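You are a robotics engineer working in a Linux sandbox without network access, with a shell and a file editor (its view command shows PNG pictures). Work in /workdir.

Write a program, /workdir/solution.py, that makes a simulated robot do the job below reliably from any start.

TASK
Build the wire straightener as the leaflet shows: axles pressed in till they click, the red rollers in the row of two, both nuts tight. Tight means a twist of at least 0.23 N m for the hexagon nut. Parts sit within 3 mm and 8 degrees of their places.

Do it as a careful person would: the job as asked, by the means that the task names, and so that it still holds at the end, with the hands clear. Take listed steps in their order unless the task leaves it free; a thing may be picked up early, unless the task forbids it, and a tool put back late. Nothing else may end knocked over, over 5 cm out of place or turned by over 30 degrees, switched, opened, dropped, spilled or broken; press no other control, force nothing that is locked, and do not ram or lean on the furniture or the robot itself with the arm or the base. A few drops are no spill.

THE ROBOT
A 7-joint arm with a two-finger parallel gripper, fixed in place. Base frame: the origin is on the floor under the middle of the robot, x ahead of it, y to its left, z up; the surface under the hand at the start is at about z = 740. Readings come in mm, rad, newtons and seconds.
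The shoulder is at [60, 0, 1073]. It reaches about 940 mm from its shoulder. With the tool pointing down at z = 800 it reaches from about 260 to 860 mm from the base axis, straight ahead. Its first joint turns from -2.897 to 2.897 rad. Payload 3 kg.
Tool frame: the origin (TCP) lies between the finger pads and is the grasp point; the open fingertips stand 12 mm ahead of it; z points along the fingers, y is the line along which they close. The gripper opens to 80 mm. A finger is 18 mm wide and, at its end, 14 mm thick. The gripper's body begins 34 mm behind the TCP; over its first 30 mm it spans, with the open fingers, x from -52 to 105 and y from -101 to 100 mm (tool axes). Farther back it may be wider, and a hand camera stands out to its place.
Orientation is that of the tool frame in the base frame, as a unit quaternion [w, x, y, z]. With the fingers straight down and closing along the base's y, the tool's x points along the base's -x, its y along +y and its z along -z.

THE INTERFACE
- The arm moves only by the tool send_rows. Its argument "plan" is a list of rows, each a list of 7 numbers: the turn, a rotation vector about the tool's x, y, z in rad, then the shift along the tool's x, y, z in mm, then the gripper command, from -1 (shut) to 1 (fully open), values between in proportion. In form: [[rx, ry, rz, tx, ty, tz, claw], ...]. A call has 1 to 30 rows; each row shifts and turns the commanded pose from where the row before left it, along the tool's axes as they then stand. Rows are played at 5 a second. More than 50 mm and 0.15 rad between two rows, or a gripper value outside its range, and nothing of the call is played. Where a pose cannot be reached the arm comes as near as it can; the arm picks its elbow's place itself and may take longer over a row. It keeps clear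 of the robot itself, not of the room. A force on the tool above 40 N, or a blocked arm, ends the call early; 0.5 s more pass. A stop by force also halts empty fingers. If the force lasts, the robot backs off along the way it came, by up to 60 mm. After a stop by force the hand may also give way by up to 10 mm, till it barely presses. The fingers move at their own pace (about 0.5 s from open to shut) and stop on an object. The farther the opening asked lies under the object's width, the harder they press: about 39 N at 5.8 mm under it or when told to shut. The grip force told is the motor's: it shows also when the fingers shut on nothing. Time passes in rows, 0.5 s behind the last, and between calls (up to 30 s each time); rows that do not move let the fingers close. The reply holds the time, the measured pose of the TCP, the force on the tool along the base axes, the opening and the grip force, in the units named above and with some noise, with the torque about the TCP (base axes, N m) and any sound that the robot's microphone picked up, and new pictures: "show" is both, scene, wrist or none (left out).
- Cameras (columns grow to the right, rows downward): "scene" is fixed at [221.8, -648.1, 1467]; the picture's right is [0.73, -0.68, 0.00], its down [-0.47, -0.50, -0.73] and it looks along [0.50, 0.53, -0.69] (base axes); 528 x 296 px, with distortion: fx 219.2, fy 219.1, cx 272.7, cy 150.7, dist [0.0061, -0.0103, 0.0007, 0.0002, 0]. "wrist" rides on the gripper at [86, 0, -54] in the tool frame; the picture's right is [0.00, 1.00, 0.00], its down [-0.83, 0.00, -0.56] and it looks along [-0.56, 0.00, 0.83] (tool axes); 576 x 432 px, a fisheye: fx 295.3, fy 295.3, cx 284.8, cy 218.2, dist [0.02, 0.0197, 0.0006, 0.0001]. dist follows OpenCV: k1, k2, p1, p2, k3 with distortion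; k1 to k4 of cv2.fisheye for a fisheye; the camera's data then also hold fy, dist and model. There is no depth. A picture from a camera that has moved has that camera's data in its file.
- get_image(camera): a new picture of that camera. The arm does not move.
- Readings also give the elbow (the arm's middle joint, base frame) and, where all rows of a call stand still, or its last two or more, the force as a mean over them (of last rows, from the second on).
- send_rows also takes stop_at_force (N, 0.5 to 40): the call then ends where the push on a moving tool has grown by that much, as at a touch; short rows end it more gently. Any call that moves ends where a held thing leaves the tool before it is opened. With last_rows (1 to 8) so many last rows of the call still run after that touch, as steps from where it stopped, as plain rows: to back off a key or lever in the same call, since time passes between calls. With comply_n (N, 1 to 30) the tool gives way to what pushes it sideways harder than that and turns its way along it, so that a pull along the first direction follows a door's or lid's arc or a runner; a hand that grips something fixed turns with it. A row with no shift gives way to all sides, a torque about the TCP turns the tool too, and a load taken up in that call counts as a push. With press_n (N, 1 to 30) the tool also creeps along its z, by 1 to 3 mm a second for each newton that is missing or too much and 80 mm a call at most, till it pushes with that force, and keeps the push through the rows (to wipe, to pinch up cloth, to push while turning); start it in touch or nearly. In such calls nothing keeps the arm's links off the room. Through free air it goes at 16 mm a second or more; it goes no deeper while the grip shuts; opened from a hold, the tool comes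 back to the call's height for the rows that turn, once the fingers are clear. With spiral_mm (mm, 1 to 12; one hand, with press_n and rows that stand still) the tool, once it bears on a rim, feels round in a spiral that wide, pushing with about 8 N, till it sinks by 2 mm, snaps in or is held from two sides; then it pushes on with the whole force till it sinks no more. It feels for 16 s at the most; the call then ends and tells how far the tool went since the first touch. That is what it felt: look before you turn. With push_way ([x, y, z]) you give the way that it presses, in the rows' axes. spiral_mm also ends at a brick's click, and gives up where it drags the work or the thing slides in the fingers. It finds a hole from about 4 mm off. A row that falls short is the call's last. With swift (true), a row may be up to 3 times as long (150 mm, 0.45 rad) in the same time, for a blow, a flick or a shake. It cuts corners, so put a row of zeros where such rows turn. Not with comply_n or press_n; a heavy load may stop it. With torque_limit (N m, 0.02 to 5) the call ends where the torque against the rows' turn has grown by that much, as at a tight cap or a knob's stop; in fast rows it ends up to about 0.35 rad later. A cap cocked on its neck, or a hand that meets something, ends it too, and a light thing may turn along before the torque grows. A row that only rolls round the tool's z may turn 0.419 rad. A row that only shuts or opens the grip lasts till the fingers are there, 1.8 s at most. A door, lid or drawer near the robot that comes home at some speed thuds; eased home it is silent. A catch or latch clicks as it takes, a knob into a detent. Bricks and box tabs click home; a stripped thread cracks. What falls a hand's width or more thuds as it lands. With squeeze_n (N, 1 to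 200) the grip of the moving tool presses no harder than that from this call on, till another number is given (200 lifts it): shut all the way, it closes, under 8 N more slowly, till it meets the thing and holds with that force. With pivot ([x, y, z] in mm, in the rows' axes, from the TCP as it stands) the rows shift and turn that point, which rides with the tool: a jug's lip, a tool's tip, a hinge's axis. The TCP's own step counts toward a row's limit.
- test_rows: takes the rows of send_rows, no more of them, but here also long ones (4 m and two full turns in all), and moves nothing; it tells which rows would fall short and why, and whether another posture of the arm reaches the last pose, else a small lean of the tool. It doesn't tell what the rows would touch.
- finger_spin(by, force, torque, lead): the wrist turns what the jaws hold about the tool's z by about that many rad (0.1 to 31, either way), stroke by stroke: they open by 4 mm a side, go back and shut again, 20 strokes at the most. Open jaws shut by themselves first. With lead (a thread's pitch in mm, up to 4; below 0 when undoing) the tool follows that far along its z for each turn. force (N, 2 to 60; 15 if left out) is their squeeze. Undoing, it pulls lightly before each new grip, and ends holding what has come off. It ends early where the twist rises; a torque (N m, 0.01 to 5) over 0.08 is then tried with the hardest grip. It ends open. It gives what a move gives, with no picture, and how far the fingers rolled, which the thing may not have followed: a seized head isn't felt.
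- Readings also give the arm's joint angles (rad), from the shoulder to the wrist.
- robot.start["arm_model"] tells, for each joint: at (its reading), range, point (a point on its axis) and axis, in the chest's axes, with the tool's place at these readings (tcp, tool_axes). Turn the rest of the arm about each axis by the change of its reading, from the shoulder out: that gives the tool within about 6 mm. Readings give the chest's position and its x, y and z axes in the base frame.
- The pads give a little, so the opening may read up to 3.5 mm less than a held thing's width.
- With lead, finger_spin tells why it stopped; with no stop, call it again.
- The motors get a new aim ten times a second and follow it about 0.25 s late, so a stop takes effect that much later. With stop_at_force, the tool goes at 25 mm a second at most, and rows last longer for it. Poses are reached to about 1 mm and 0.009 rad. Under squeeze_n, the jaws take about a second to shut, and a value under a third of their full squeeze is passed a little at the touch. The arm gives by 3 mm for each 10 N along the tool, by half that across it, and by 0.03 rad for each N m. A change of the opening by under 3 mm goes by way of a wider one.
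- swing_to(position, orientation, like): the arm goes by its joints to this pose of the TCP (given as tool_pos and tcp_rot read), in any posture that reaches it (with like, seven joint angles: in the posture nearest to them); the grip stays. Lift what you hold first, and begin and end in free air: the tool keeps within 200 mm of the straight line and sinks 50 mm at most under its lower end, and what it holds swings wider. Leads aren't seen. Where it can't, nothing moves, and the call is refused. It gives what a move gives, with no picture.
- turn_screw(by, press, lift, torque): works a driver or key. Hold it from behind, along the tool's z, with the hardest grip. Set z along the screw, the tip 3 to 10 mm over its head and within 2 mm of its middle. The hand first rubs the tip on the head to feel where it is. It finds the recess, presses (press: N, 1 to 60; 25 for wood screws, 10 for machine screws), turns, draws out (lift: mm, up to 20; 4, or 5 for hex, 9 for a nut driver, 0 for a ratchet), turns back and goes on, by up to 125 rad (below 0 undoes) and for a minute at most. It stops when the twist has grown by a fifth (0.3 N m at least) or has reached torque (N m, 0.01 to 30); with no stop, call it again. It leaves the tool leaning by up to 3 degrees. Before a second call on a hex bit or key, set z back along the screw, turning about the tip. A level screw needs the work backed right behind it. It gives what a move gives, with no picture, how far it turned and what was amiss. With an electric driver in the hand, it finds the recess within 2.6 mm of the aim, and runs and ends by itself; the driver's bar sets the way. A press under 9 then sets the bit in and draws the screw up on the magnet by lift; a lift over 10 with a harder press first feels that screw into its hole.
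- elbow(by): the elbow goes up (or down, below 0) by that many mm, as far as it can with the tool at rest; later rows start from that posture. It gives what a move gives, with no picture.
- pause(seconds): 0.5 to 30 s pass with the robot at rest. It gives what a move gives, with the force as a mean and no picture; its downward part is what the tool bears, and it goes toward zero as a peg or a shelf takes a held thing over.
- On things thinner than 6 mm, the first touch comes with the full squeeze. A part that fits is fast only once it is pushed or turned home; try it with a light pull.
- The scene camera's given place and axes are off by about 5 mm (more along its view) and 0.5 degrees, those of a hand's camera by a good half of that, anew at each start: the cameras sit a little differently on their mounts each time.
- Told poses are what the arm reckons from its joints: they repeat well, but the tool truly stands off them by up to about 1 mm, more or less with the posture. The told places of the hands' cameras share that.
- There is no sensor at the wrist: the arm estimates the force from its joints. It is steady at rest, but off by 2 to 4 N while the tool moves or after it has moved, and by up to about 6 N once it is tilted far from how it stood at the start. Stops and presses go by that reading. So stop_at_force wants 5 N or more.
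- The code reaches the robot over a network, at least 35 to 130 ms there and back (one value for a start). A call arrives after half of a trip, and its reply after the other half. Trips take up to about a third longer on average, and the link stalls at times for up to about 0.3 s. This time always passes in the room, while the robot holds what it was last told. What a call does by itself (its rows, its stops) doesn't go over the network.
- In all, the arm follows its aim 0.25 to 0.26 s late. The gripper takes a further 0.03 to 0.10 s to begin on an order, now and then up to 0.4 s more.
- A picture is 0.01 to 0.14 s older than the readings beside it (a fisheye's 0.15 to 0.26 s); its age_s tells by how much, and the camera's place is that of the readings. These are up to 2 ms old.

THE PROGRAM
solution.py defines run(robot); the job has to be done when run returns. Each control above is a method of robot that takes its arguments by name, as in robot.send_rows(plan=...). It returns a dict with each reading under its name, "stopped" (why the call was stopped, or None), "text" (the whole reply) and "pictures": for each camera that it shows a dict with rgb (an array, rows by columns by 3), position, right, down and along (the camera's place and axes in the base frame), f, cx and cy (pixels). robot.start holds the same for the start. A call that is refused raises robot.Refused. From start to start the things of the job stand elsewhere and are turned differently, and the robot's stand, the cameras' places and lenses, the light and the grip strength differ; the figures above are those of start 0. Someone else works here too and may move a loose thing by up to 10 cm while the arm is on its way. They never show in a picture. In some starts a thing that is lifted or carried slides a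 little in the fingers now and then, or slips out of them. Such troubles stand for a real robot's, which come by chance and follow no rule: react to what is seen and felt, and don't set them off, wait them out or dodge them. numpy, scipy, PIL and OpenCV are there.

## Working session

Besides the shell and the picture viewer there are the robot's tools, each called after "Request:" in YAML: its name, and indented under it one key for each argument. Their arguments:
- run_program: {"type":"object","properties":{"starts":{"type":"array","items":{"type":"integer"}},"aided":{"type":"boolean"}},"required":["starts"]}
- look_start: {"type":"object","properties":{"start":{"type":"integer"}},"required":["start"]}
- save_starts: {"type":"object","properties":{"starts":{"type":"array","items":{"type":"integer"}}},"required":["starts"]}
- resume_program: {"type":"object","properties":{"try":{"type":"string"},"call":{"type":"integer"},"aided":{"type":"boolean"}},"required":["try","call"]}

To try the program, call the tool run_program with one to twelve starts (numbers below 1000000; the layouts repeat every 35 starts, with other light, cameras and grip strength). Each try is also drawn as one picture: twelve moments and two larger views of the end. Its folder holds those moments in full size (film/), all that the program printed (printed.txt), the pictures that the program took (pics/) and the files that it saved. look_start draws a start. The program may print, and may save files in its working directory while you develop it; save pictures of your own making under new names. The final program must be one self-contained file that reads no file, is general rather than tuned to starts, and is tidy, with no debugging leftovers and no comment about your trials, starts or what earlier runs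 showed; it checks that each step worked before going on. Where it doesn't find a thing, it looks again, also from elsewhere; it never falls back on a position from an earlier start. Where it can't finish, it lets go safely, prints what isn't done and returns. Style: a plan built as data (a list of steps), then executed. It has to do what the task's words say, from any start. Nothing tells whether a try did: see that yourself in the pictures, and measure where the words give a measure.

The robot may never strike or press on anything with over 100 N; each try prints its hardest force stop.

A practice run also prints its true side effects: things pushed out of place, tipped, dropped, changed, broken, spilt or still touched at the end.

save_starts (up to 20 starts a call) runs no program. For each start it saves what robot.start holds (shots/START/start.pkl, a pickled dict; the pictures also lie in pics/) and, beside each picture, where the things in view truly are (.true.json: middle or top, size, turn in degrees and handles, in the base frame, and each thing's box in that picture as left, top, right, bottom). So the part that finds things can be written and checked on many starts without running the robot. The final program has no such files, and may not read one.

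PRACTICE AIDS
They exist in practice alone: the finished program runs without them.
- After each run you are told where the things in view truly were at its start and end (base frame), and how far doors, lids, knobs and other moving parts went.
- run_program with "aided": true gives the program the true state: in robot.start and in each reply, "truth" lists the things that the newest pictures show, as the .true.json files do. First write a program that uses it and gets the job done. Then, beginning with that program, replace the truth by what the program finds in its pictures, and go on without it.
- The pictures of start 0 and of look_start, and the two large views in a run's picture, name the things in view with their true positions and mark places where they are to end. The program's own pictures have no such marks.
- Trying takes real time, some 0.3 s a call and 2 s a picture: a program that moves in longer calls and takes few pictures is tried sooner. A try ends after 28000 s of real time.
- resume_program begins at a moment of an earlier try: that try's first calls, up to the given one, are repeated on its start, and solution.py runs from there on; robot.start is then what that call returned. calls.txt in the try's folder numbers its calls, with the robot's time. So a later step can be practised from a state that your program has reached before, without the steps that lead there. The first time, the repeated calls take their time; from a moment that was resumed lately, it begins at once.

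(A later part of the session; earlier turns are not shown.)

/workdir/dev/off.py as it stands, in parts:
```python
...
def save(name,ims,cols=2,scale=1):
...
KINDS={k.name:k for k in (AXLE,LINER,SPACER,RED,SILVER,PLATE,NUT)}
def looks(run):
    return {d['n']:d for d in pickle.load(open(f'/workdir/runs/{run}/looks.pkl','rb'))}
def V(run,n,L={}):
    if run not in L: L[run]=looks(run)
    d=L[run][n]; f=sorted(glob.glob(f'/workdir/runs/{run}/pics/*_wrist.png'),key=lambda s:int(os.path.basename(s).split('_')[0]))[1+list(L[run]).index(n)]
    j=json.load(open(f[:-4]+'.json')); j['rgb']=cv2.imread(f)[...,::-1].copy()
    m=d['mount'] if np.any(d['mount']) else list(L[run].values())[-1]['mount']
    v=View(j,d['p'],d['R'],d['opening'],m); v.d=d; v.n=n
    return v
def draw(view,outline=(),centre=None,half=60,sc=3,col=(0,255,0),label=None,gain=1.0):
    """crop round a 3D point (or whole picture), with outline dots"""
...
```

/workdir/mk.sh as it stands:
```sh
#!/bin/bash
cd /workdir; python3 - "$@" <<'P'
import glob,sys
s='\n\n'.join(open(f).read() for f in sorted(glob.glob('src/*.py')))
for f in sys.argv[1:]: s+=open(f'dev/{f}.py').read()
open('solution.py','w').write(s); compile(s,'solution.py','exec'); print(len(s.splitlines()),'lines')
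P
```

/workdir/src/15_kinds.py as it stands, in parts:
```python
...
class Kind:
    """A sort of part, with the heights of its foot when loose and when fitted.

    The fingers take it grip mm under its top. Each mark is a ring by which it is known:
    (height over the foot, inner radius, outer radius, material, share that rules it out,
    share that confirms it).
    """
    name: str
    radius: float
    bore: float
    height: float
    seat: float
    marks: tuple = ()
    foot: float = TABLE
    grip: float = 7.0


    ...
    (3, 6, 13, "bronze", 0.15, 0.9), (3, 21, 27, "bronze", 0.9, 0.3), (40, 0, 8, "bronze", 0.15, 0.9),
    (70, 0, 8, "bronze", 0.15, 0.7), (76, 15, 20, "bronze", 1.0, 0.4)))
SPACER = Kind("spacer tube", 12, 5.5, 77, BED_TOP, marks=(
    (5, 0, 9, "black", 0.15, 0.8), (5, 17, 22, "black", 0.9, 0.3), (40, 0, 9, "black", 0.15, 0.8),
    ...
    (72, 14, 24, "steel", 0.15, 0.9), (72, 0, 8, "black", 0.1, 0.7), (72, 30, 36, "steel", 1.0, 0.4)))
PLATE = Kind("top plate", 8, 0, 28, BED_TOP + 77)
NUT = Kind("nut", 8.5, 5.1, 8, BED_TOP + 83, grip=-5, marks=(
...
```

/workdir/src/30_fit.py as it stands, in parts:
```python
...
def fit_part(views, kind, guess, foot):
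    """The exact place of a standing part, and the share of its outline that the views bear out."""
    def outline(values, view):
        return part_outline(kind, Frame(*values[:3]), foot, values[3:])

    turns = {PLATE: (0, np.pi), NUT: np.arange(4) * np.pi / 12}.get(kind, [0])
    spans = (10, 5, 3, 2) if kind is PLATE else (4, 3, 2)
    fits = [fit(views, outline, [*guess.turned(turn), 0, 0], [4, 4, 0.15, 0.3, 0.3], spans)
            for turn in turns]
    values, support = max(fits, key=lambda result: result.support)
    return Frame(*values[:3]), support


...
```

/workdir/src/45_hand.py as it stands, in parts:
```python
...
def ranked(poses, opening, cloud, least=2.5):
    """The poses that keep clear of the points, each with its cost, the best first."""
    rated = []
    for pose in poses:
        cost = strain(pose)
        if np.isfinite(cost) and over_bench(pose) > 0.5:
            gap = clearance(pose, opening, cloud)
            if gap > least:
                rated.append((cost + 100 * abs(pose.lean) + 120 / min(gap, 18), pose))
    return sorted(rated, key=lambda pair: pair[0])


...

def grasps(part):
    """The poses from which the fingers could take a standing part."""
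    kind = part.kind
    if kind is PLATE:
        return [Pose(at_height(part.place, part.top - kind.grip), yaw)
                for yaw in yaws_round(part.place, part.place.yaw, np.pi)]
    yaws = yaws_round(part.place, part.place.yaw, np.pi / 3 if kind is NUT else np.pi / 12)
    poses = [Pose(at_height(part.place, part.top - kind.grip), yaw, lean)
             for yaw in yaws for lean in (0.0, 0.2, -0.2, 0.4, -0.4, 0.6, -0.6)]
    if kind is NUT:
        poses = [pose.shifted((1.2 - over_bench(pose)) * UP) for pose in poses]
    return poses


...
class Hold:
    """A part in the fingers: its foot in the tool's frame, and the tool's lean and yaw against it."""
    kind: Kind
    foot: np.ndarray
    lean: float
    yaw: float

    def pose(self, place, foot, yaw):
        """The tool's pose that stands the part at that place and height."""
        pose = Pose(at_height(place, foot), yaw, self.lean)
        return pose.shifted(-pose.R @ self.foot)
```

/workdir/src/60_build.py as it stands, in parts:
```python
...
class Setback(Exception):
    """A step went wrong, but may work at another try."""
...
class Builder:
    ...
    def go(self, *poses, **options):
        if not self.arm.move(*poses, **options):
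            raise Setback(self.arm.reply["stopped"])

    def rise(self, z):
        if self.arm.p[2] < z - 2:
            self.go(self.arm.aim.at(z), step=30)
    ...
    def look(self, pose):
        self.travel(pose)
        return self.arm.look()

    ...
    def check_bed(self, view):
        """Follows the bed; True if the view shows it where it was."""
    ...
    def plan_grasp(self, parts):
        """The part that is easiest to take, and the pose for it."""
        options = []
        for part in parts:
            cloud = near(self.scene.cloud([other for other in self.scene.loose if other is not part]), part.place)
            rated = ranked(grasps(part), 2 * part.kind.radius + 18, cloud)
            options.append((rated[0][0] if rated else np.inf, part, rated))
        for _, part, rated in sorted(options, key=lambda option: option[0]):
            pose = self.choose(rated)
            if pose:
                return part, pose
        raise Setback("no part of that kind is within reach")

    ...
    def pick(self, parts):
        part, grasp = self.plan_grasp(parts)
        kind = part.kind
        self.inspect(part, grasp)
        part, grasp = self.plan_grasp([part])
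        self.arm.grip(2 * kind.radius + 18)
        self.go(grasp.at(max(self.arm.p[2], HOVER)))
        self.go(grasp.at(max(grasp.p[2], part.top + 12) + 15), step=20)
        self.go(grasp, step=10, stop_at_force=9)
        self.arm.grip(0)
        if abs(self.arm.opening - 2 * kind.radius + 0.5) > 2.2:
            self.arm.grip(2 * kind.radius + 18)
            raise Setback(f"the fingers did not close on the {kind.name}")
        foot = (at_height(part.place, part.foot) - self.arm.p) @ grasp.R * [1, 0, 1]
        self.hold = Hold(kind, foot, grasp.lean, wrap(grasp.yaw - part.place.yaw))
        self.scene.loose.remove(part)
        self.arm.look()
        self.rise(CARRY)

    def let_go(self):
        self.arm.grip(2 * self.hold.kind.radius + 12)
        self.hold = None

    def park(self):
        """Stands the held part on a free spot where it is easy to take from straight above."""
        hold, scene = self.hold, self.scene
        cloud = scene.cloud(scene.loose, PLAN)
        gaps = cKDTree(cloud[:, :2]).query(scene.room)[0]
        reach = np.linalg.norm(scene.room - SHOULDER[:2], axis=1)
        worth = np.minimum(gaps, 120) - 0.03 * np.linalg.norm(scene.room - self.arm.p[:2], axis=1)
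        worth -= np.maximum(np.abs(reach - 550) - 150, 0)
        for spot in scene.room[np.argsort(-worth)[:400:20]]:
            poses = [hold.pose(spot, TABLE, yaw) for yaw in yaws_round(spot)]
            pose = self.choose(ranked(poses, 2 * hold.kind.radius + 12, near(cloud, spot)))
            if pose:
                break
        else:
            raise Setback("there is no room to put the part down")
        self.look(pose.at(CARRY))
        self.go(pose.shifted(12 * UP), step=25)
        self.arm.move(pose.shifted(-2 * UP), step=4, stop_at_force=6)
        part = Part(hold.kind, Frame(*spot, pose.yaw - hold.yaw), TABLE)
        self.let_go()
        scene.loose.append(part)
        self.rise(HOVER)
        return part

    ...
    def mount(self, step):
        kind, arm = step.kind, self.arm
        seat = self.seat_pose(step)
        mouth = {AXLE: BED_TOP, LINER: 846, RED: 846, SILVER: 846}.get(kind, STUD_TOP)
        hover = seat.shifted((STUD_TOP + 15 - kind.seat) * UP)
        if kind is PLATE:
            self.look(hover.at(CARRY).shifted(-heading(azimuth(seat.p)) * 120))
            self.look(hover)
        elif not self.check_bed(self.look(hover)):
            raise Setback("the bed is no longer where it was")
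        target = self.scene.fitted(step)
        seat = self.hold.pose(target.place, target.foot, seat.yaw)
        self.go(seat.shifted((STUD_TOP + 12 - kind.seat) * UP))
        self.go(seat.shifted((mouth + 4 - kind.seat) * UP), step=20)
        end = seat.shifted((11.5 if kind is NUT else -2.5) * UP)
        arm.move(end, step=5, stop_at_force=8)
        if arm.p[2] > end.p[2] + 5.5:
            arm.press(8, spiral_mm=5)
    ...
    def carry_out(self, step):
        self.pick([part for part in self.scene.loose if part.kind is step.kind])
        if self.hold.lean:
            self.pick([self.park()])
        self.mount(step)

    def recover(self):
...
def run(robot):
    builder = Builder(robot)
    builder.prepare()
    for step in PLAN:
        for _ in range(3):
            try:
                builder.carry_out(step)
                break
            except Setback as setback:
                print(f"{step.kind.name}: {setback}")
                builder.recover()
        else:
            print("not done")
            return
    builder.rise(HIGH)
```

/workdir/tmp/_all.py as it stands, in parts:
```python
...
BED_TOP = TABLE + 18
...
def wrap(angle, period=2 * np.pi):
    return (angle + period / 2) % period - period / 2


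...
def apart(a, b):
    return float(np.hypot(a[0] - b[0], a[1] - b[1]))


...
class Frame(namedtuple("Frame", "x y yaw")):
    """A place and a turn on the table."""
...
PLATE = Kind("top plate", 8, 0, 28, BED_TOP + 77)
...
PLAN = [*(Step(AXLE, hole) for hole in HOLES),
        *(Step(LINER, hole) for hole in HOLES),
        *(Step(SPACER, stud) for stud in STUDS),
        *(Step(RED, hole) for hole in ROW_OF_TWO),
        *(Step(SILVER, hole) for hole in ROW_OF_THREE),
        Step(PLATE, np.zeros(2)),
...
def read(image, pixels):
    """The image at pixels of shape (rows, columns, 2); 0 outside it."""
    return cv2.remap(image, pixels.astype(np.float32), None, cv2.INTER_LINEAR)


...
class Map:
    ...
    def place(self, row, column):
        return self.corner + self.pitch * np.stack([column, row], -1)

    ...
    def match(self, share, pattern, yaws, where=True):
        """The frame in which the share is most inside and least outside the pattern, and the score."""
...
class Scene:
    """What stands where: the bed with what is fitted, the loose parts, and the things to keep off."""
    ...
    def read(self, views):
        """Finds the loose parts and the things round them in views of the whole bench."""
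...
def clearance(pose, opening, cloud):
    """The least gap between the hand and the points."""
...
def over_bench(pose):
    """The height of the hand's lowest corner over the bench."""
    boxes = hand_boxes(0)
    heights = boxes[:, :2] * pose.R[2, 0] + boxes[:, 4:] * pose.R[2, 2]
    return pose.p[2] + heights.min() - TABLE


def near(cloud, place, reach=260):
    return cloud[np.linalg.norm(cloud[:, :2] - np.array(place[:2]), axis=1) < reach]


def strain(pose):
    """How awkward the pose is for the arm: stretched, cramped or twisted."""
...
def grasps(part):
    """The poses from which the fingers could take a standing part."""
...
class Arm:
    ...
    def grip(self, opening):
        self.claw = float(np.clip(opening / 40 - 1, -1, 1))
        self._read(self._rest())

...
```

View /workdir/tmp/a.png

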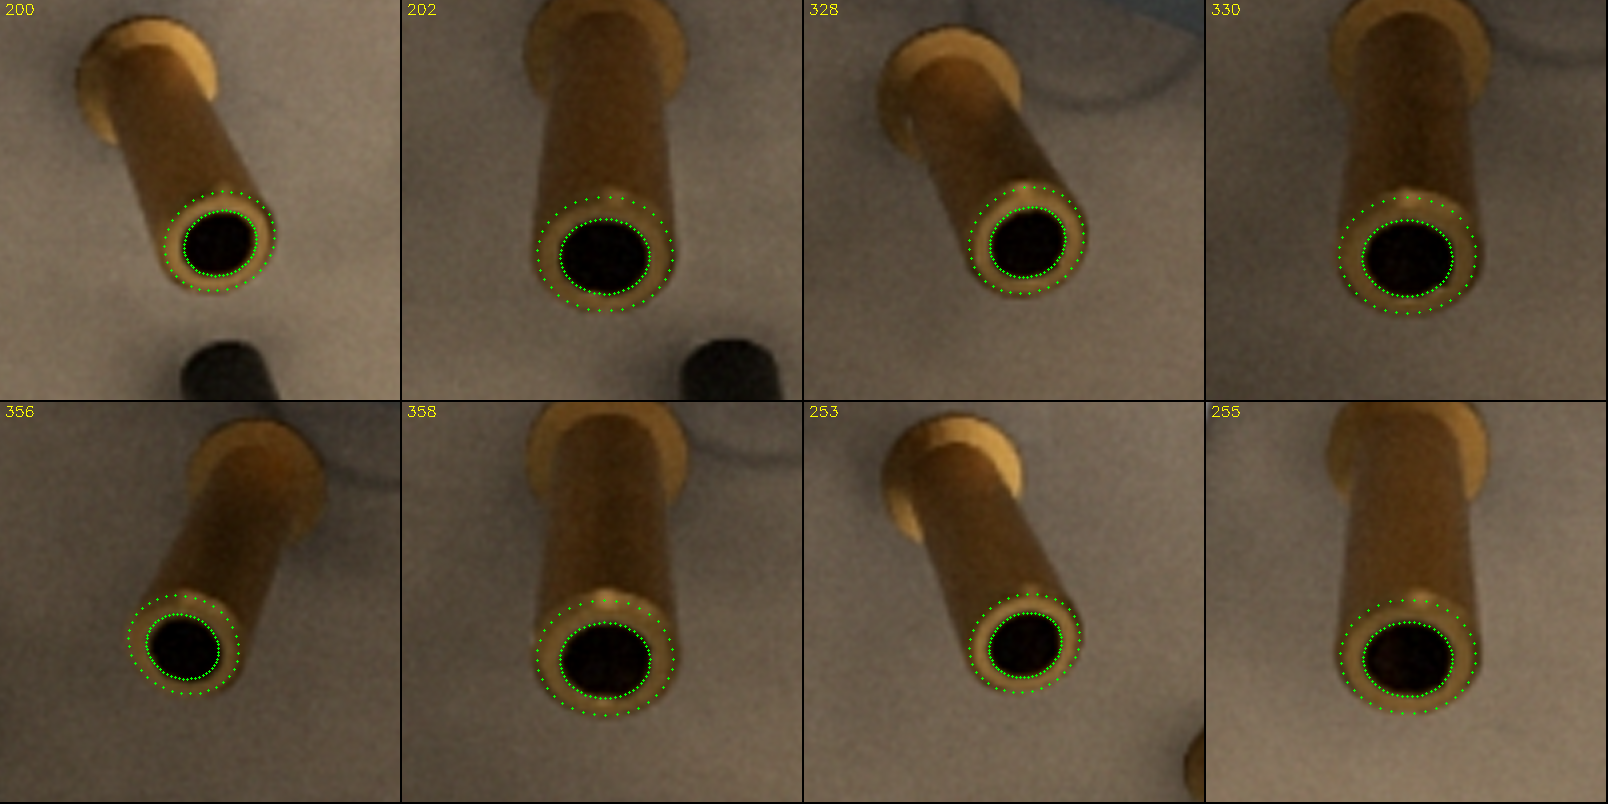

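```bash
cd /workdir && cat > tmp/t11.py <<'P'
exec(open('/workdir/dev/off.py').read())
r='015_start1'
save('tmp/a.png',[draw(V(r,n),sc=1,gain=1.3) for n in (207,209,215,217,219,221,223,225,521)],3)
P
rm -f tmp/a.png; python3 tmp/t11.py && echo ok
```

```text
ok
```

View /workdir/tmp/a.png

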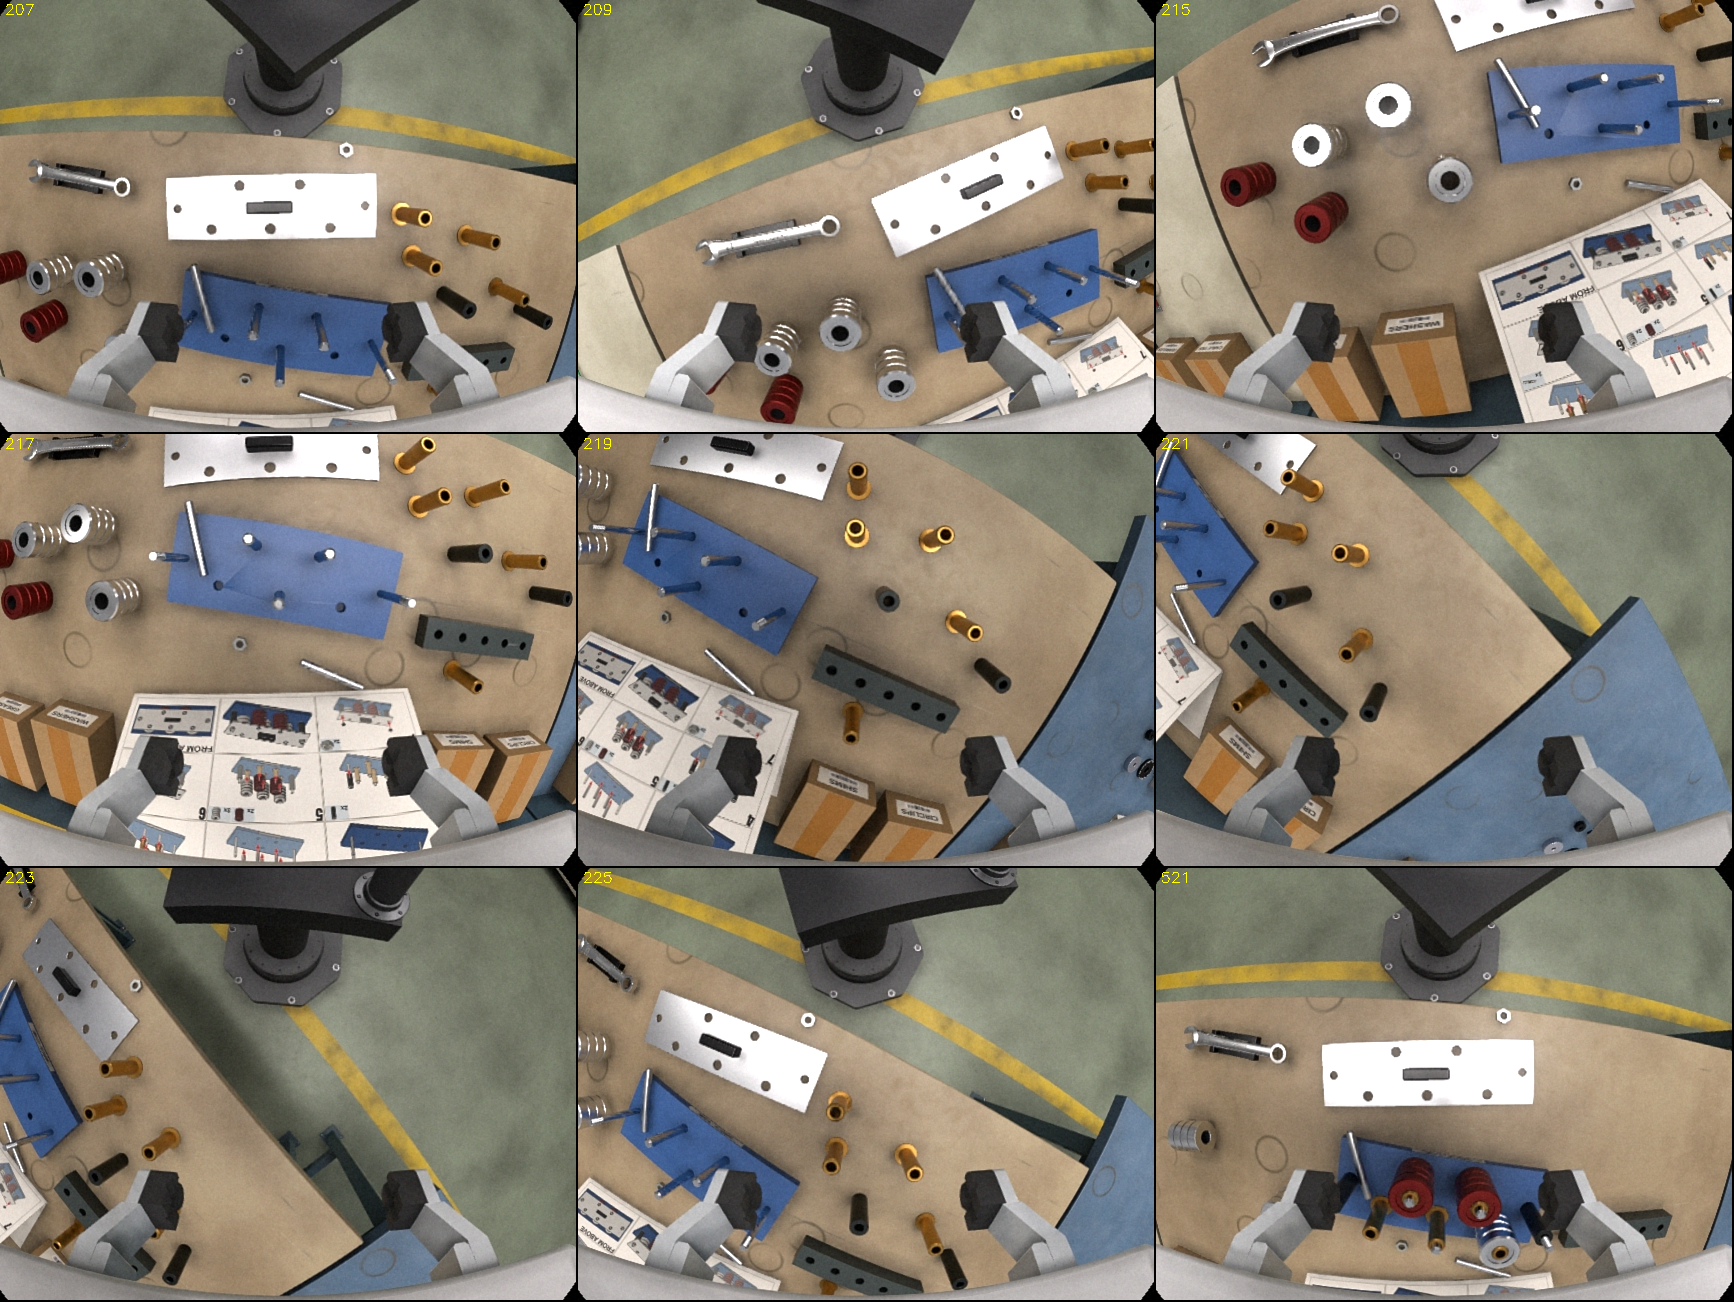

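```bash
cd /workdir && grep -n "^read" runs/015_start2/log.txt | cut -c1-260; cat > tmp/t12.py <<'P'
exec(open('/workdir/dev/off.py').read())
r='015_start2'
L=looks(r); ns=list(L)[-10:]
vs=[V(r,n) for n in ns]
s=Scene(); s.bed=Frame(*vs[0].d['bed']); s.done=PLAN[:vs[0].d['done']]
s.read(vs); print(len(s.done),s.bed,[(p.kind.name,p.place) for p in s.loose])
p=[p for p in s.loose if p.kind is PLATE][0]
cloud=near(s.cloud([o for o in s.loose if o is not p]),p.place)
for g in grasps(p):
    print(g,strain(g),over_bench(g),clearance(g,34,cloud),clearance(g,34,s.fixtures))
    d=np.array([clearance(g,34,c[None]) for c in s.fixtures]); print(s.fixtures[d<3][:5])
save('tmp/a.png',[draw(v,[(s.fixtures[s.fixtures[:,2]<755],)],sc=1,gain=1.2) for v in vs[:6]],3)
P
rm -f tmp/a.png; python3 tmp/t12.py && echo ok
```

```text
51:read [ [V19 V21 V23 V25 V27 V29 V31 V33 V35 V37]] -> None [top plate@(242.6,-272.1,48.1) red roller@(21.6,-597.1,0.0) red roller@(107.6,-779.1,0.0) silver roller@(79.6,-531.1,0.0) silver roller@(221.6,-599.1,0.0) silver roller@(171.6,-711.1,0.0) bronze line
489:read [ [V379 V381 V383 V385 V387 V389 V391 V393 V395 V397]] -> None [top plate@(242.7,-272.2,48.1) red roller@(201.7,-773.2,0.0) silver roller@(221.7,-599.2,0.0) silver roller@(79.7,-531.2,0.0) silver roller@(171.7,-711.2,0.0) nut@(165.7,-561.2,0.0) nut@(1
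610:read [ [V475 V477 V479 V481 V483 V485 V487 V489 V491 V493]] -> None [top plate@(242.9,-272.6,48.1) silver roller@(221.9,-599.6,0.0) silver roller@(475.9,-125.6,0.0) nut@(139.9,-603.6,0.0) nut@(165.9,-561.6,0.0)](578.9,-224.6,34.4)
703:read [ [V547 V549 V551 V553 V555 V557 V559 V561 V563 V565]] -> None [top plate@(242.2,-272.4,48.1) nut@(165.2,-561.4,0.0) nut@(139.2,-605.4,0.0)](578.2,-228.4,34.4)
736:read [ [V569 V571 V573 V575 V577 V579 V581 V583 V585 V587]] -> None [top plate@(242.2,-272.4,48.1) nut@(165.2,-561.4,0.0) nut@(139.2,-605.4,0.0)](578.2,-228.4,34.4)
769:read [ [V591 V593 V595 V597 V599 V601 V603 V605 V607 V609]] -> None [top plate@(242.2,-272.4,48.1) nut@(165.2,-561.4,0.0) nut@(139.2,-605.4,0.0)](578.2,-228.4,34.4)
17 Frame(x=np.float64(320.20129324853906), y=np.float64(-406.3575873325649), yaw=np.float64(3.9281387632975755)) [('top plate', Frame(x=np.float64(242.20129324853906), y=np.float64(-272.3575873325649), yaw=np.float64(0.84))), ('nut', Frame(x=np.float64(165.20129324853906), y=np.float64(-561.3575873325649), yaw=0.0)), ('nut', Frame(x=np.float64(139.20129324853906), y=np.float64(-605.3575873325649), yaw=0.0))]
Pose(p=array([ 242.2 , -272.36,  761.  ]), yaw=np.float64(-2.301592653589793), lean=0.0) 1.980596291678888 9.0 0.0 100.0
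[]
Pose(p=array([ 242.2 , -272.36,  761.  ]), yaw=np.float64(0.8400000000000003), lean=0.0) 2.7317926887058017 9.0 0.0 92.51927643492658
[]
ok
```

View /workdir/tmp/a.png

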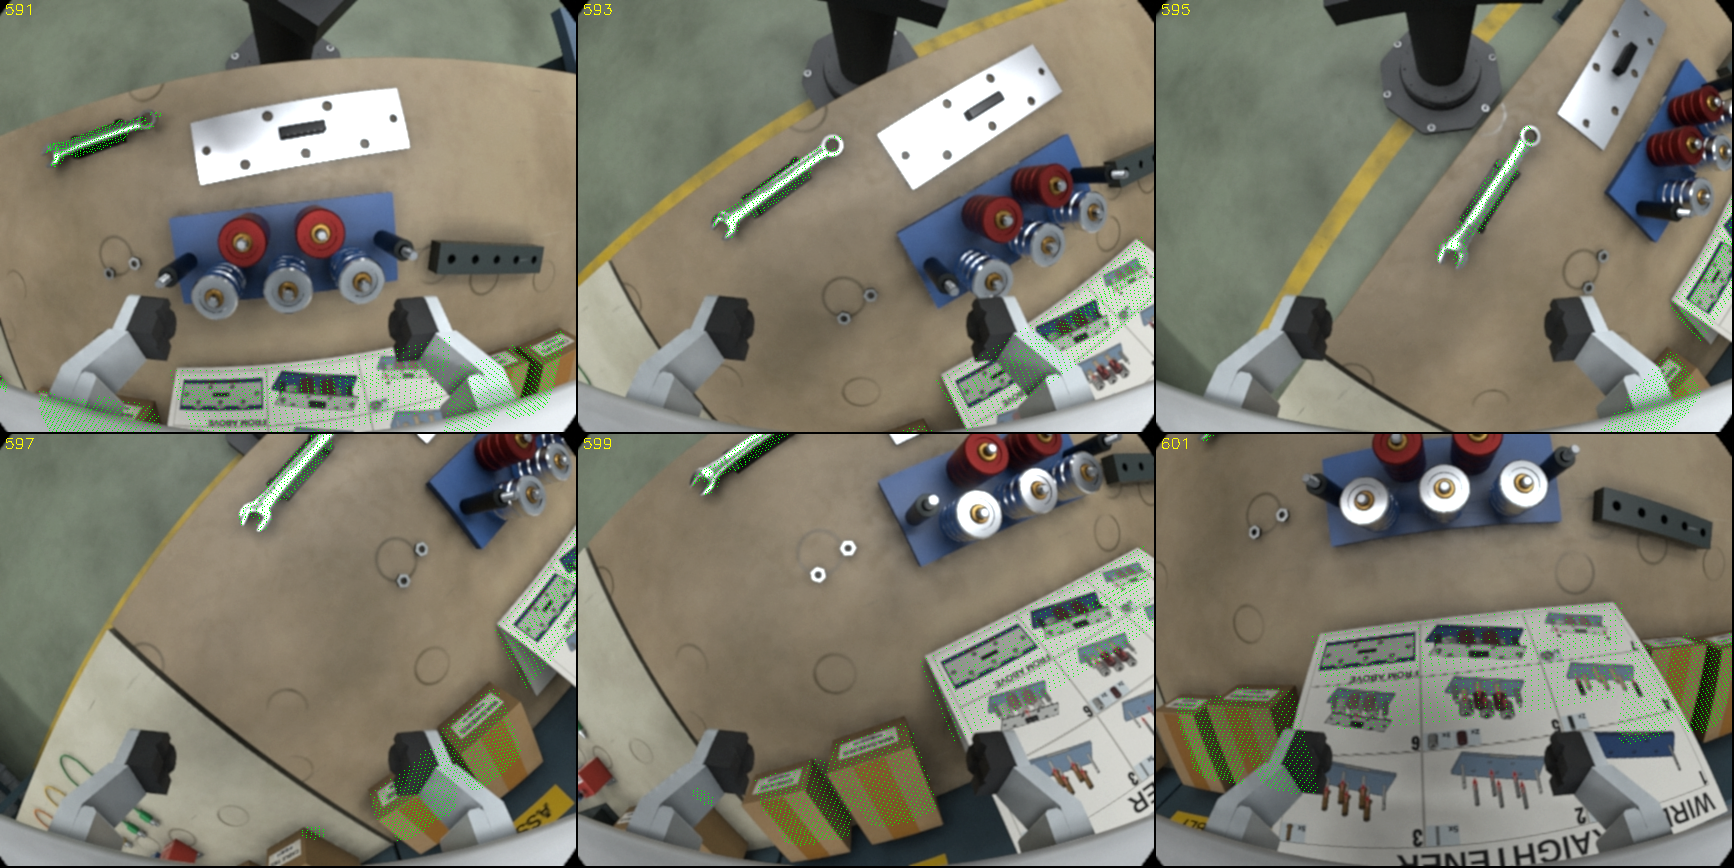

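```bash
cd /workdir && python3 - <<'P'
import re
def sub(f,a,b,n=1):
    s=open(f).read(); assert a in s,(f,a); open(f,'w').write(s.replace(a,b) if n==0 else s.replace(a,b,n))
k='src/15_kinds.py'
sub(k,'grip: float = 7.0','grip: float = 16.0')
sub(k,'grip=9','grip=18')
sub(k,'12, 5.5, 77, BED_TOP, marks','12, 5.5, 77, BED_TOP, grip=7, marks')
sub(k,'BED_TOP + 77)','BED_TOP + 77, grip=8)')
sub(k,'(70, 0, 8, "bronze", 0.15, 0.7), (76, 15, 20, "bronze", 1.0, 0.4)','(76, 7.5, 9.5, "bronze", 0.1, 0.6), (76, 0, 5, "black", -0.4, 0.8), (76, 15, 20, "bronze", 1.0, 0.4)')
sub('src/30_fit.py','else (4, 3, 2)','else (7, 4, 2)')
h='src/45_hand.py'
sub(h,'part.place.yaw, np.pi)]','part.place.yaw, np.pi / 2)]')
sub(h,'''def grasps(part):''','''def width(part, pose):
    """How wide the part is between the fingers."""
    if part.kind is PLATE and abs(np.sin(pose.yaw - part.place.yaw)) > 0.7:
        return 60.0
    return 2.0 * part.kind.radius


def grasps(part):''')
sub(h,'gap = clearance(pose, opening, cloud)','gap = clearance(pose, opening(pose) if callable(opening) else opening, cloud)')
sub(h,'    yaw: float\n','    yaw: float\n    width: float\n')
b='src/60_build.py'
sub(b,'ranked(grasps(part), 2 * part.kind.radius + 18, cloud)','ranked(grasps(part), lambda pose: width(part, pose) + 18, cloud)')
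sub(b,'self.arm.grip(2 * kind.radius + 18)','self.arm.grip(width(part, grasp) + 18)',0)
sub(b,'self.arm.opening - 2 * kind.radius + 0.5','self.arm.opening - width(part, grasp) + 0.5')
sub(b,'wrap(grasp.yaw - part.place.yaw))','wrap(grasp.yaw - part.place.yaw), width(part, grasp))')
sub(b,'2 * self.hold.kind.radius + 12','self.hold.width + 12')
sub(b,'2 * hold.kind.radius + 12','hold.width + 12',0)
sub(b,'''            raise Setback(self.arm.reply["stopped"])
''','''            raise Setback(self.arm.reply["stopped"])
        if self.hold and self.arm.opening < 3:
            raise Setback("the part has left the fingers")
''')
sub(b,'''        elif not self.check_bed(self.look(hover)):
            raise Setback("the bed is no longer where it was")''','''        else:
            self.check_bed(self.look(hover))''')
sub(b,'''        for _ in range(3):
            try:
                builder.carry_out(step)
                break
            except Setback as setback:
                print(f"{step.kind.name}: {setback}")
                builder.recover()
        else:
            print("not done")
            return
''','''        for _ in range(3):
            try:
                builder.carry_out(step)
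                break
            except Setback as setback:
                print(f"{step.kind.name}: {str(setback)[:50]}")
                if "reach" in str(setback):
                    builder.scene.done.append(step)
                    break
                builder.recover()
        else:
            builder.scene.done.append(step)
''')
P
./mk.sh hook && python3 tmp/t9.py 2>&1 | cut -c1-400 | tail -14
```

```text
1062 lines
1 7.2 16 26694 True
   top 1.0/0.99 red 1.1/0.82 red 0.6/0.82 sil 2.5/0.62 sil 0.8/0.65 sil 1.2/0.88 bro 1.0/0.64 spa 4.0/0.58 spa 1.0/0.75 axl 9.0/0.85 axl 9.0/0.58 axl 9.0/0.58 axl 3.0/0.88 axl 4.7/0.81 nut 9.0/0.72 nut 9.0/0.60
2 6.3 15 27970 True
   top 0.8/0.92 red 2.0/0.89 red 1.8/0.89 sil 2.6/0.72 sil 1.4/0.93 sil 1.3/0.85 spa 0.1/0.91 spa 0.2/0.95 axl 9.0/0.61 axl 9.0/0.89 axl 9.0/0.82 axl 1.9/0.72 axl 0.8/0.89 nut 9.0/0.92 nut 9.0/0.93
3 6.4 15 28493 True
   top 1.4/0.93 red 0.7/0.87 red 1.1/0.67 sil 1.3/0.82 sil 1.3/0.88 sil 1.9/0.64 spa 0.9/0.81 spa 1.2/0.92 axl 0.6/0.71 axl 9.0/0.79 axl 0.2/0.65 axl 9.0/0.81 axl 9.0/0.78 nut 9.0/0.90 nut 9.0/0.65
4 5.8 15 27320 True
   top 0.7/0.76 red 1.0/0.79 red 0.4/0.54 sil 1.0/0.75 sil 1.3/0.85 sil 3.8/0.82 spa 0.6/0.65 spa 1.2/0.69 axl 9.0/0.57 axl 9.0/0.74 axl 1.5/0.85 axl 9.0/0.88 axl 0.9/0.86 nut 9.0/0.99 nut 9.0/0.83
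5 5.4 15 27177 True
   top 1.0/0.97 red 0.8/0.78 red 0.4/0.72 sil 1.3/0.67 sil 0.9/0.66 sil 1.0/0.64 spa 4.0/0.42 spa 0.7/0.69 axl 9.0/0.64 axl 9.0/0.56 axl 9.0/0.81 axl 1.5/0.76 axl 1.4/0.62 nut 9.0/0.88 nut 9.0/0.82
6 6.5 15 28889 True
   top 0.9/0.97 red 3.0/0.87 red 1.8/0.72 sil 1.6/0.92 sil 2.3/0.69 sil 2.3/0.84 spa 1.0/0.78 spa 0.7/0.97 axl 0.3/0.90 axl 0.9/1.00 axl 9.0/0.81 axl 9.0/0.79 axl 9.0/0.72 nut 9.0/0.90 nut 9.0/0.95
```

```bash
cd /workdir && python3 - <<'P'
def sub(f,a,b,n=1):
    s=open(f).read(); assert a in s,(f,a); open(f,'w').write(s.replace(a,b) if n==0 else s.replace(a,b,n))
sub('src/15_kinds.py','(76, 7.5, 9.5, "bronze", 0.1, 0.6), (76, 0, 5, "black", -0.4, 0.8), (76, 15, 20, "bronze", 1.0, 0.4)','(70, 0, 8, "bronze", 0.15, 0.7), (76, 15, 20, "bronze", 1.0, 0.4)')
P
cat > tmp/t13.py <<'P'
exec(open('/workdir/dev/off.py').read())
import re
for r in sys.argv[1:]:
  for l in open(f'runs/{r}/log.txt'):
    m=re.match(r'fit_part \[\[V(\d+) V(\d+)\] (.*) \((.*),(.*),(.*)\) (.*)\] -> \[\((.*),(.*),(.*)\) (.*)\]',l)
    if not m: continue
    vs=[V(r,int(m[1])),V(r,int(m[2]))]; k=KINDS[m[3]]; g=Frame(float(m[4]),float(m[5]),np.radians(float(m[6])))
    t=time.time(); p,s=fit_part(vs,k,g,float(m[7]))
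    print(f'{k.name[:6]} {m[11]}->{s:.2f} d{apart(p,(float(m[8]),float(m[9]))):.1f}',end=' | ')
  print()
P
sed -i 's/else (7, 4, 2)/else (10, 5, 3, 2) if kind is LINER else (5, 3, 2)/' src/30_fit.py; python3 tmp/t13.py 015_start1 015_start2; ./mk.sh hook
```

```text
axle 0.76->0.76 d0.1 | axle 0.79->0.79 d0.0 | axle 0.79->0.78 d0.1 | axle 0.67->0.68 d0.0 | axle 0.79->0.79 d0.0 | axle 0.71->0.69 d0.0 | bronze 0.28->0.99 d2.4 | bronze 0.92->1.00 d0.3 | bronze 0.89->1.00 d0.0 | bronze 0.96->1.00 d0.1 | bronze 0.93->1.00 d0.2 | bronze 0.36->1.00 d2.5 | bronze 0.41->0.96 d1.9 | spacer 0.83->0.82 d0.0 | spacer 0.79->0.78 d0.1 | red ro 0.86->0.86 d0.0 | red ro 0.88->0.87 d0.0 | silver 0.78->0.78 d0.1 | silver 0.76->0.77 d0.1 | silver 0.81->0.81 d0.0 | 
axle 0.69->0.67 d0.1 | axle 0.64->0.65 d0.1 | axle 0.61->0.62 d0.0 | axle 0.69->0.69 d0.0 | axle 0.72->0.72 d0.0 | bronze 0.88->0.98 d0.2 | bronze 0.88->1.00 d0.2 | bronze 0.93->0.99 d0.2 | bronze 0.94->1.00 d0.1 | bronze 0.91->0.99 d0.1 | spacer 0.76->0.76 d0.0 | spacer 0.84->0.84 d0.0 | red ro 0.89->0.87 d0.0 | red ro 0.86->0.86 d0.0 | red ro 0.83->0.84 d0.0 | silver 0.88->0.88 d0.0 | silver 0.73->0.72 d0.0 | silver 0.90->0.90 d0.0 | silver 0.81->0.82 d0.0 | 
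1062 lines
```

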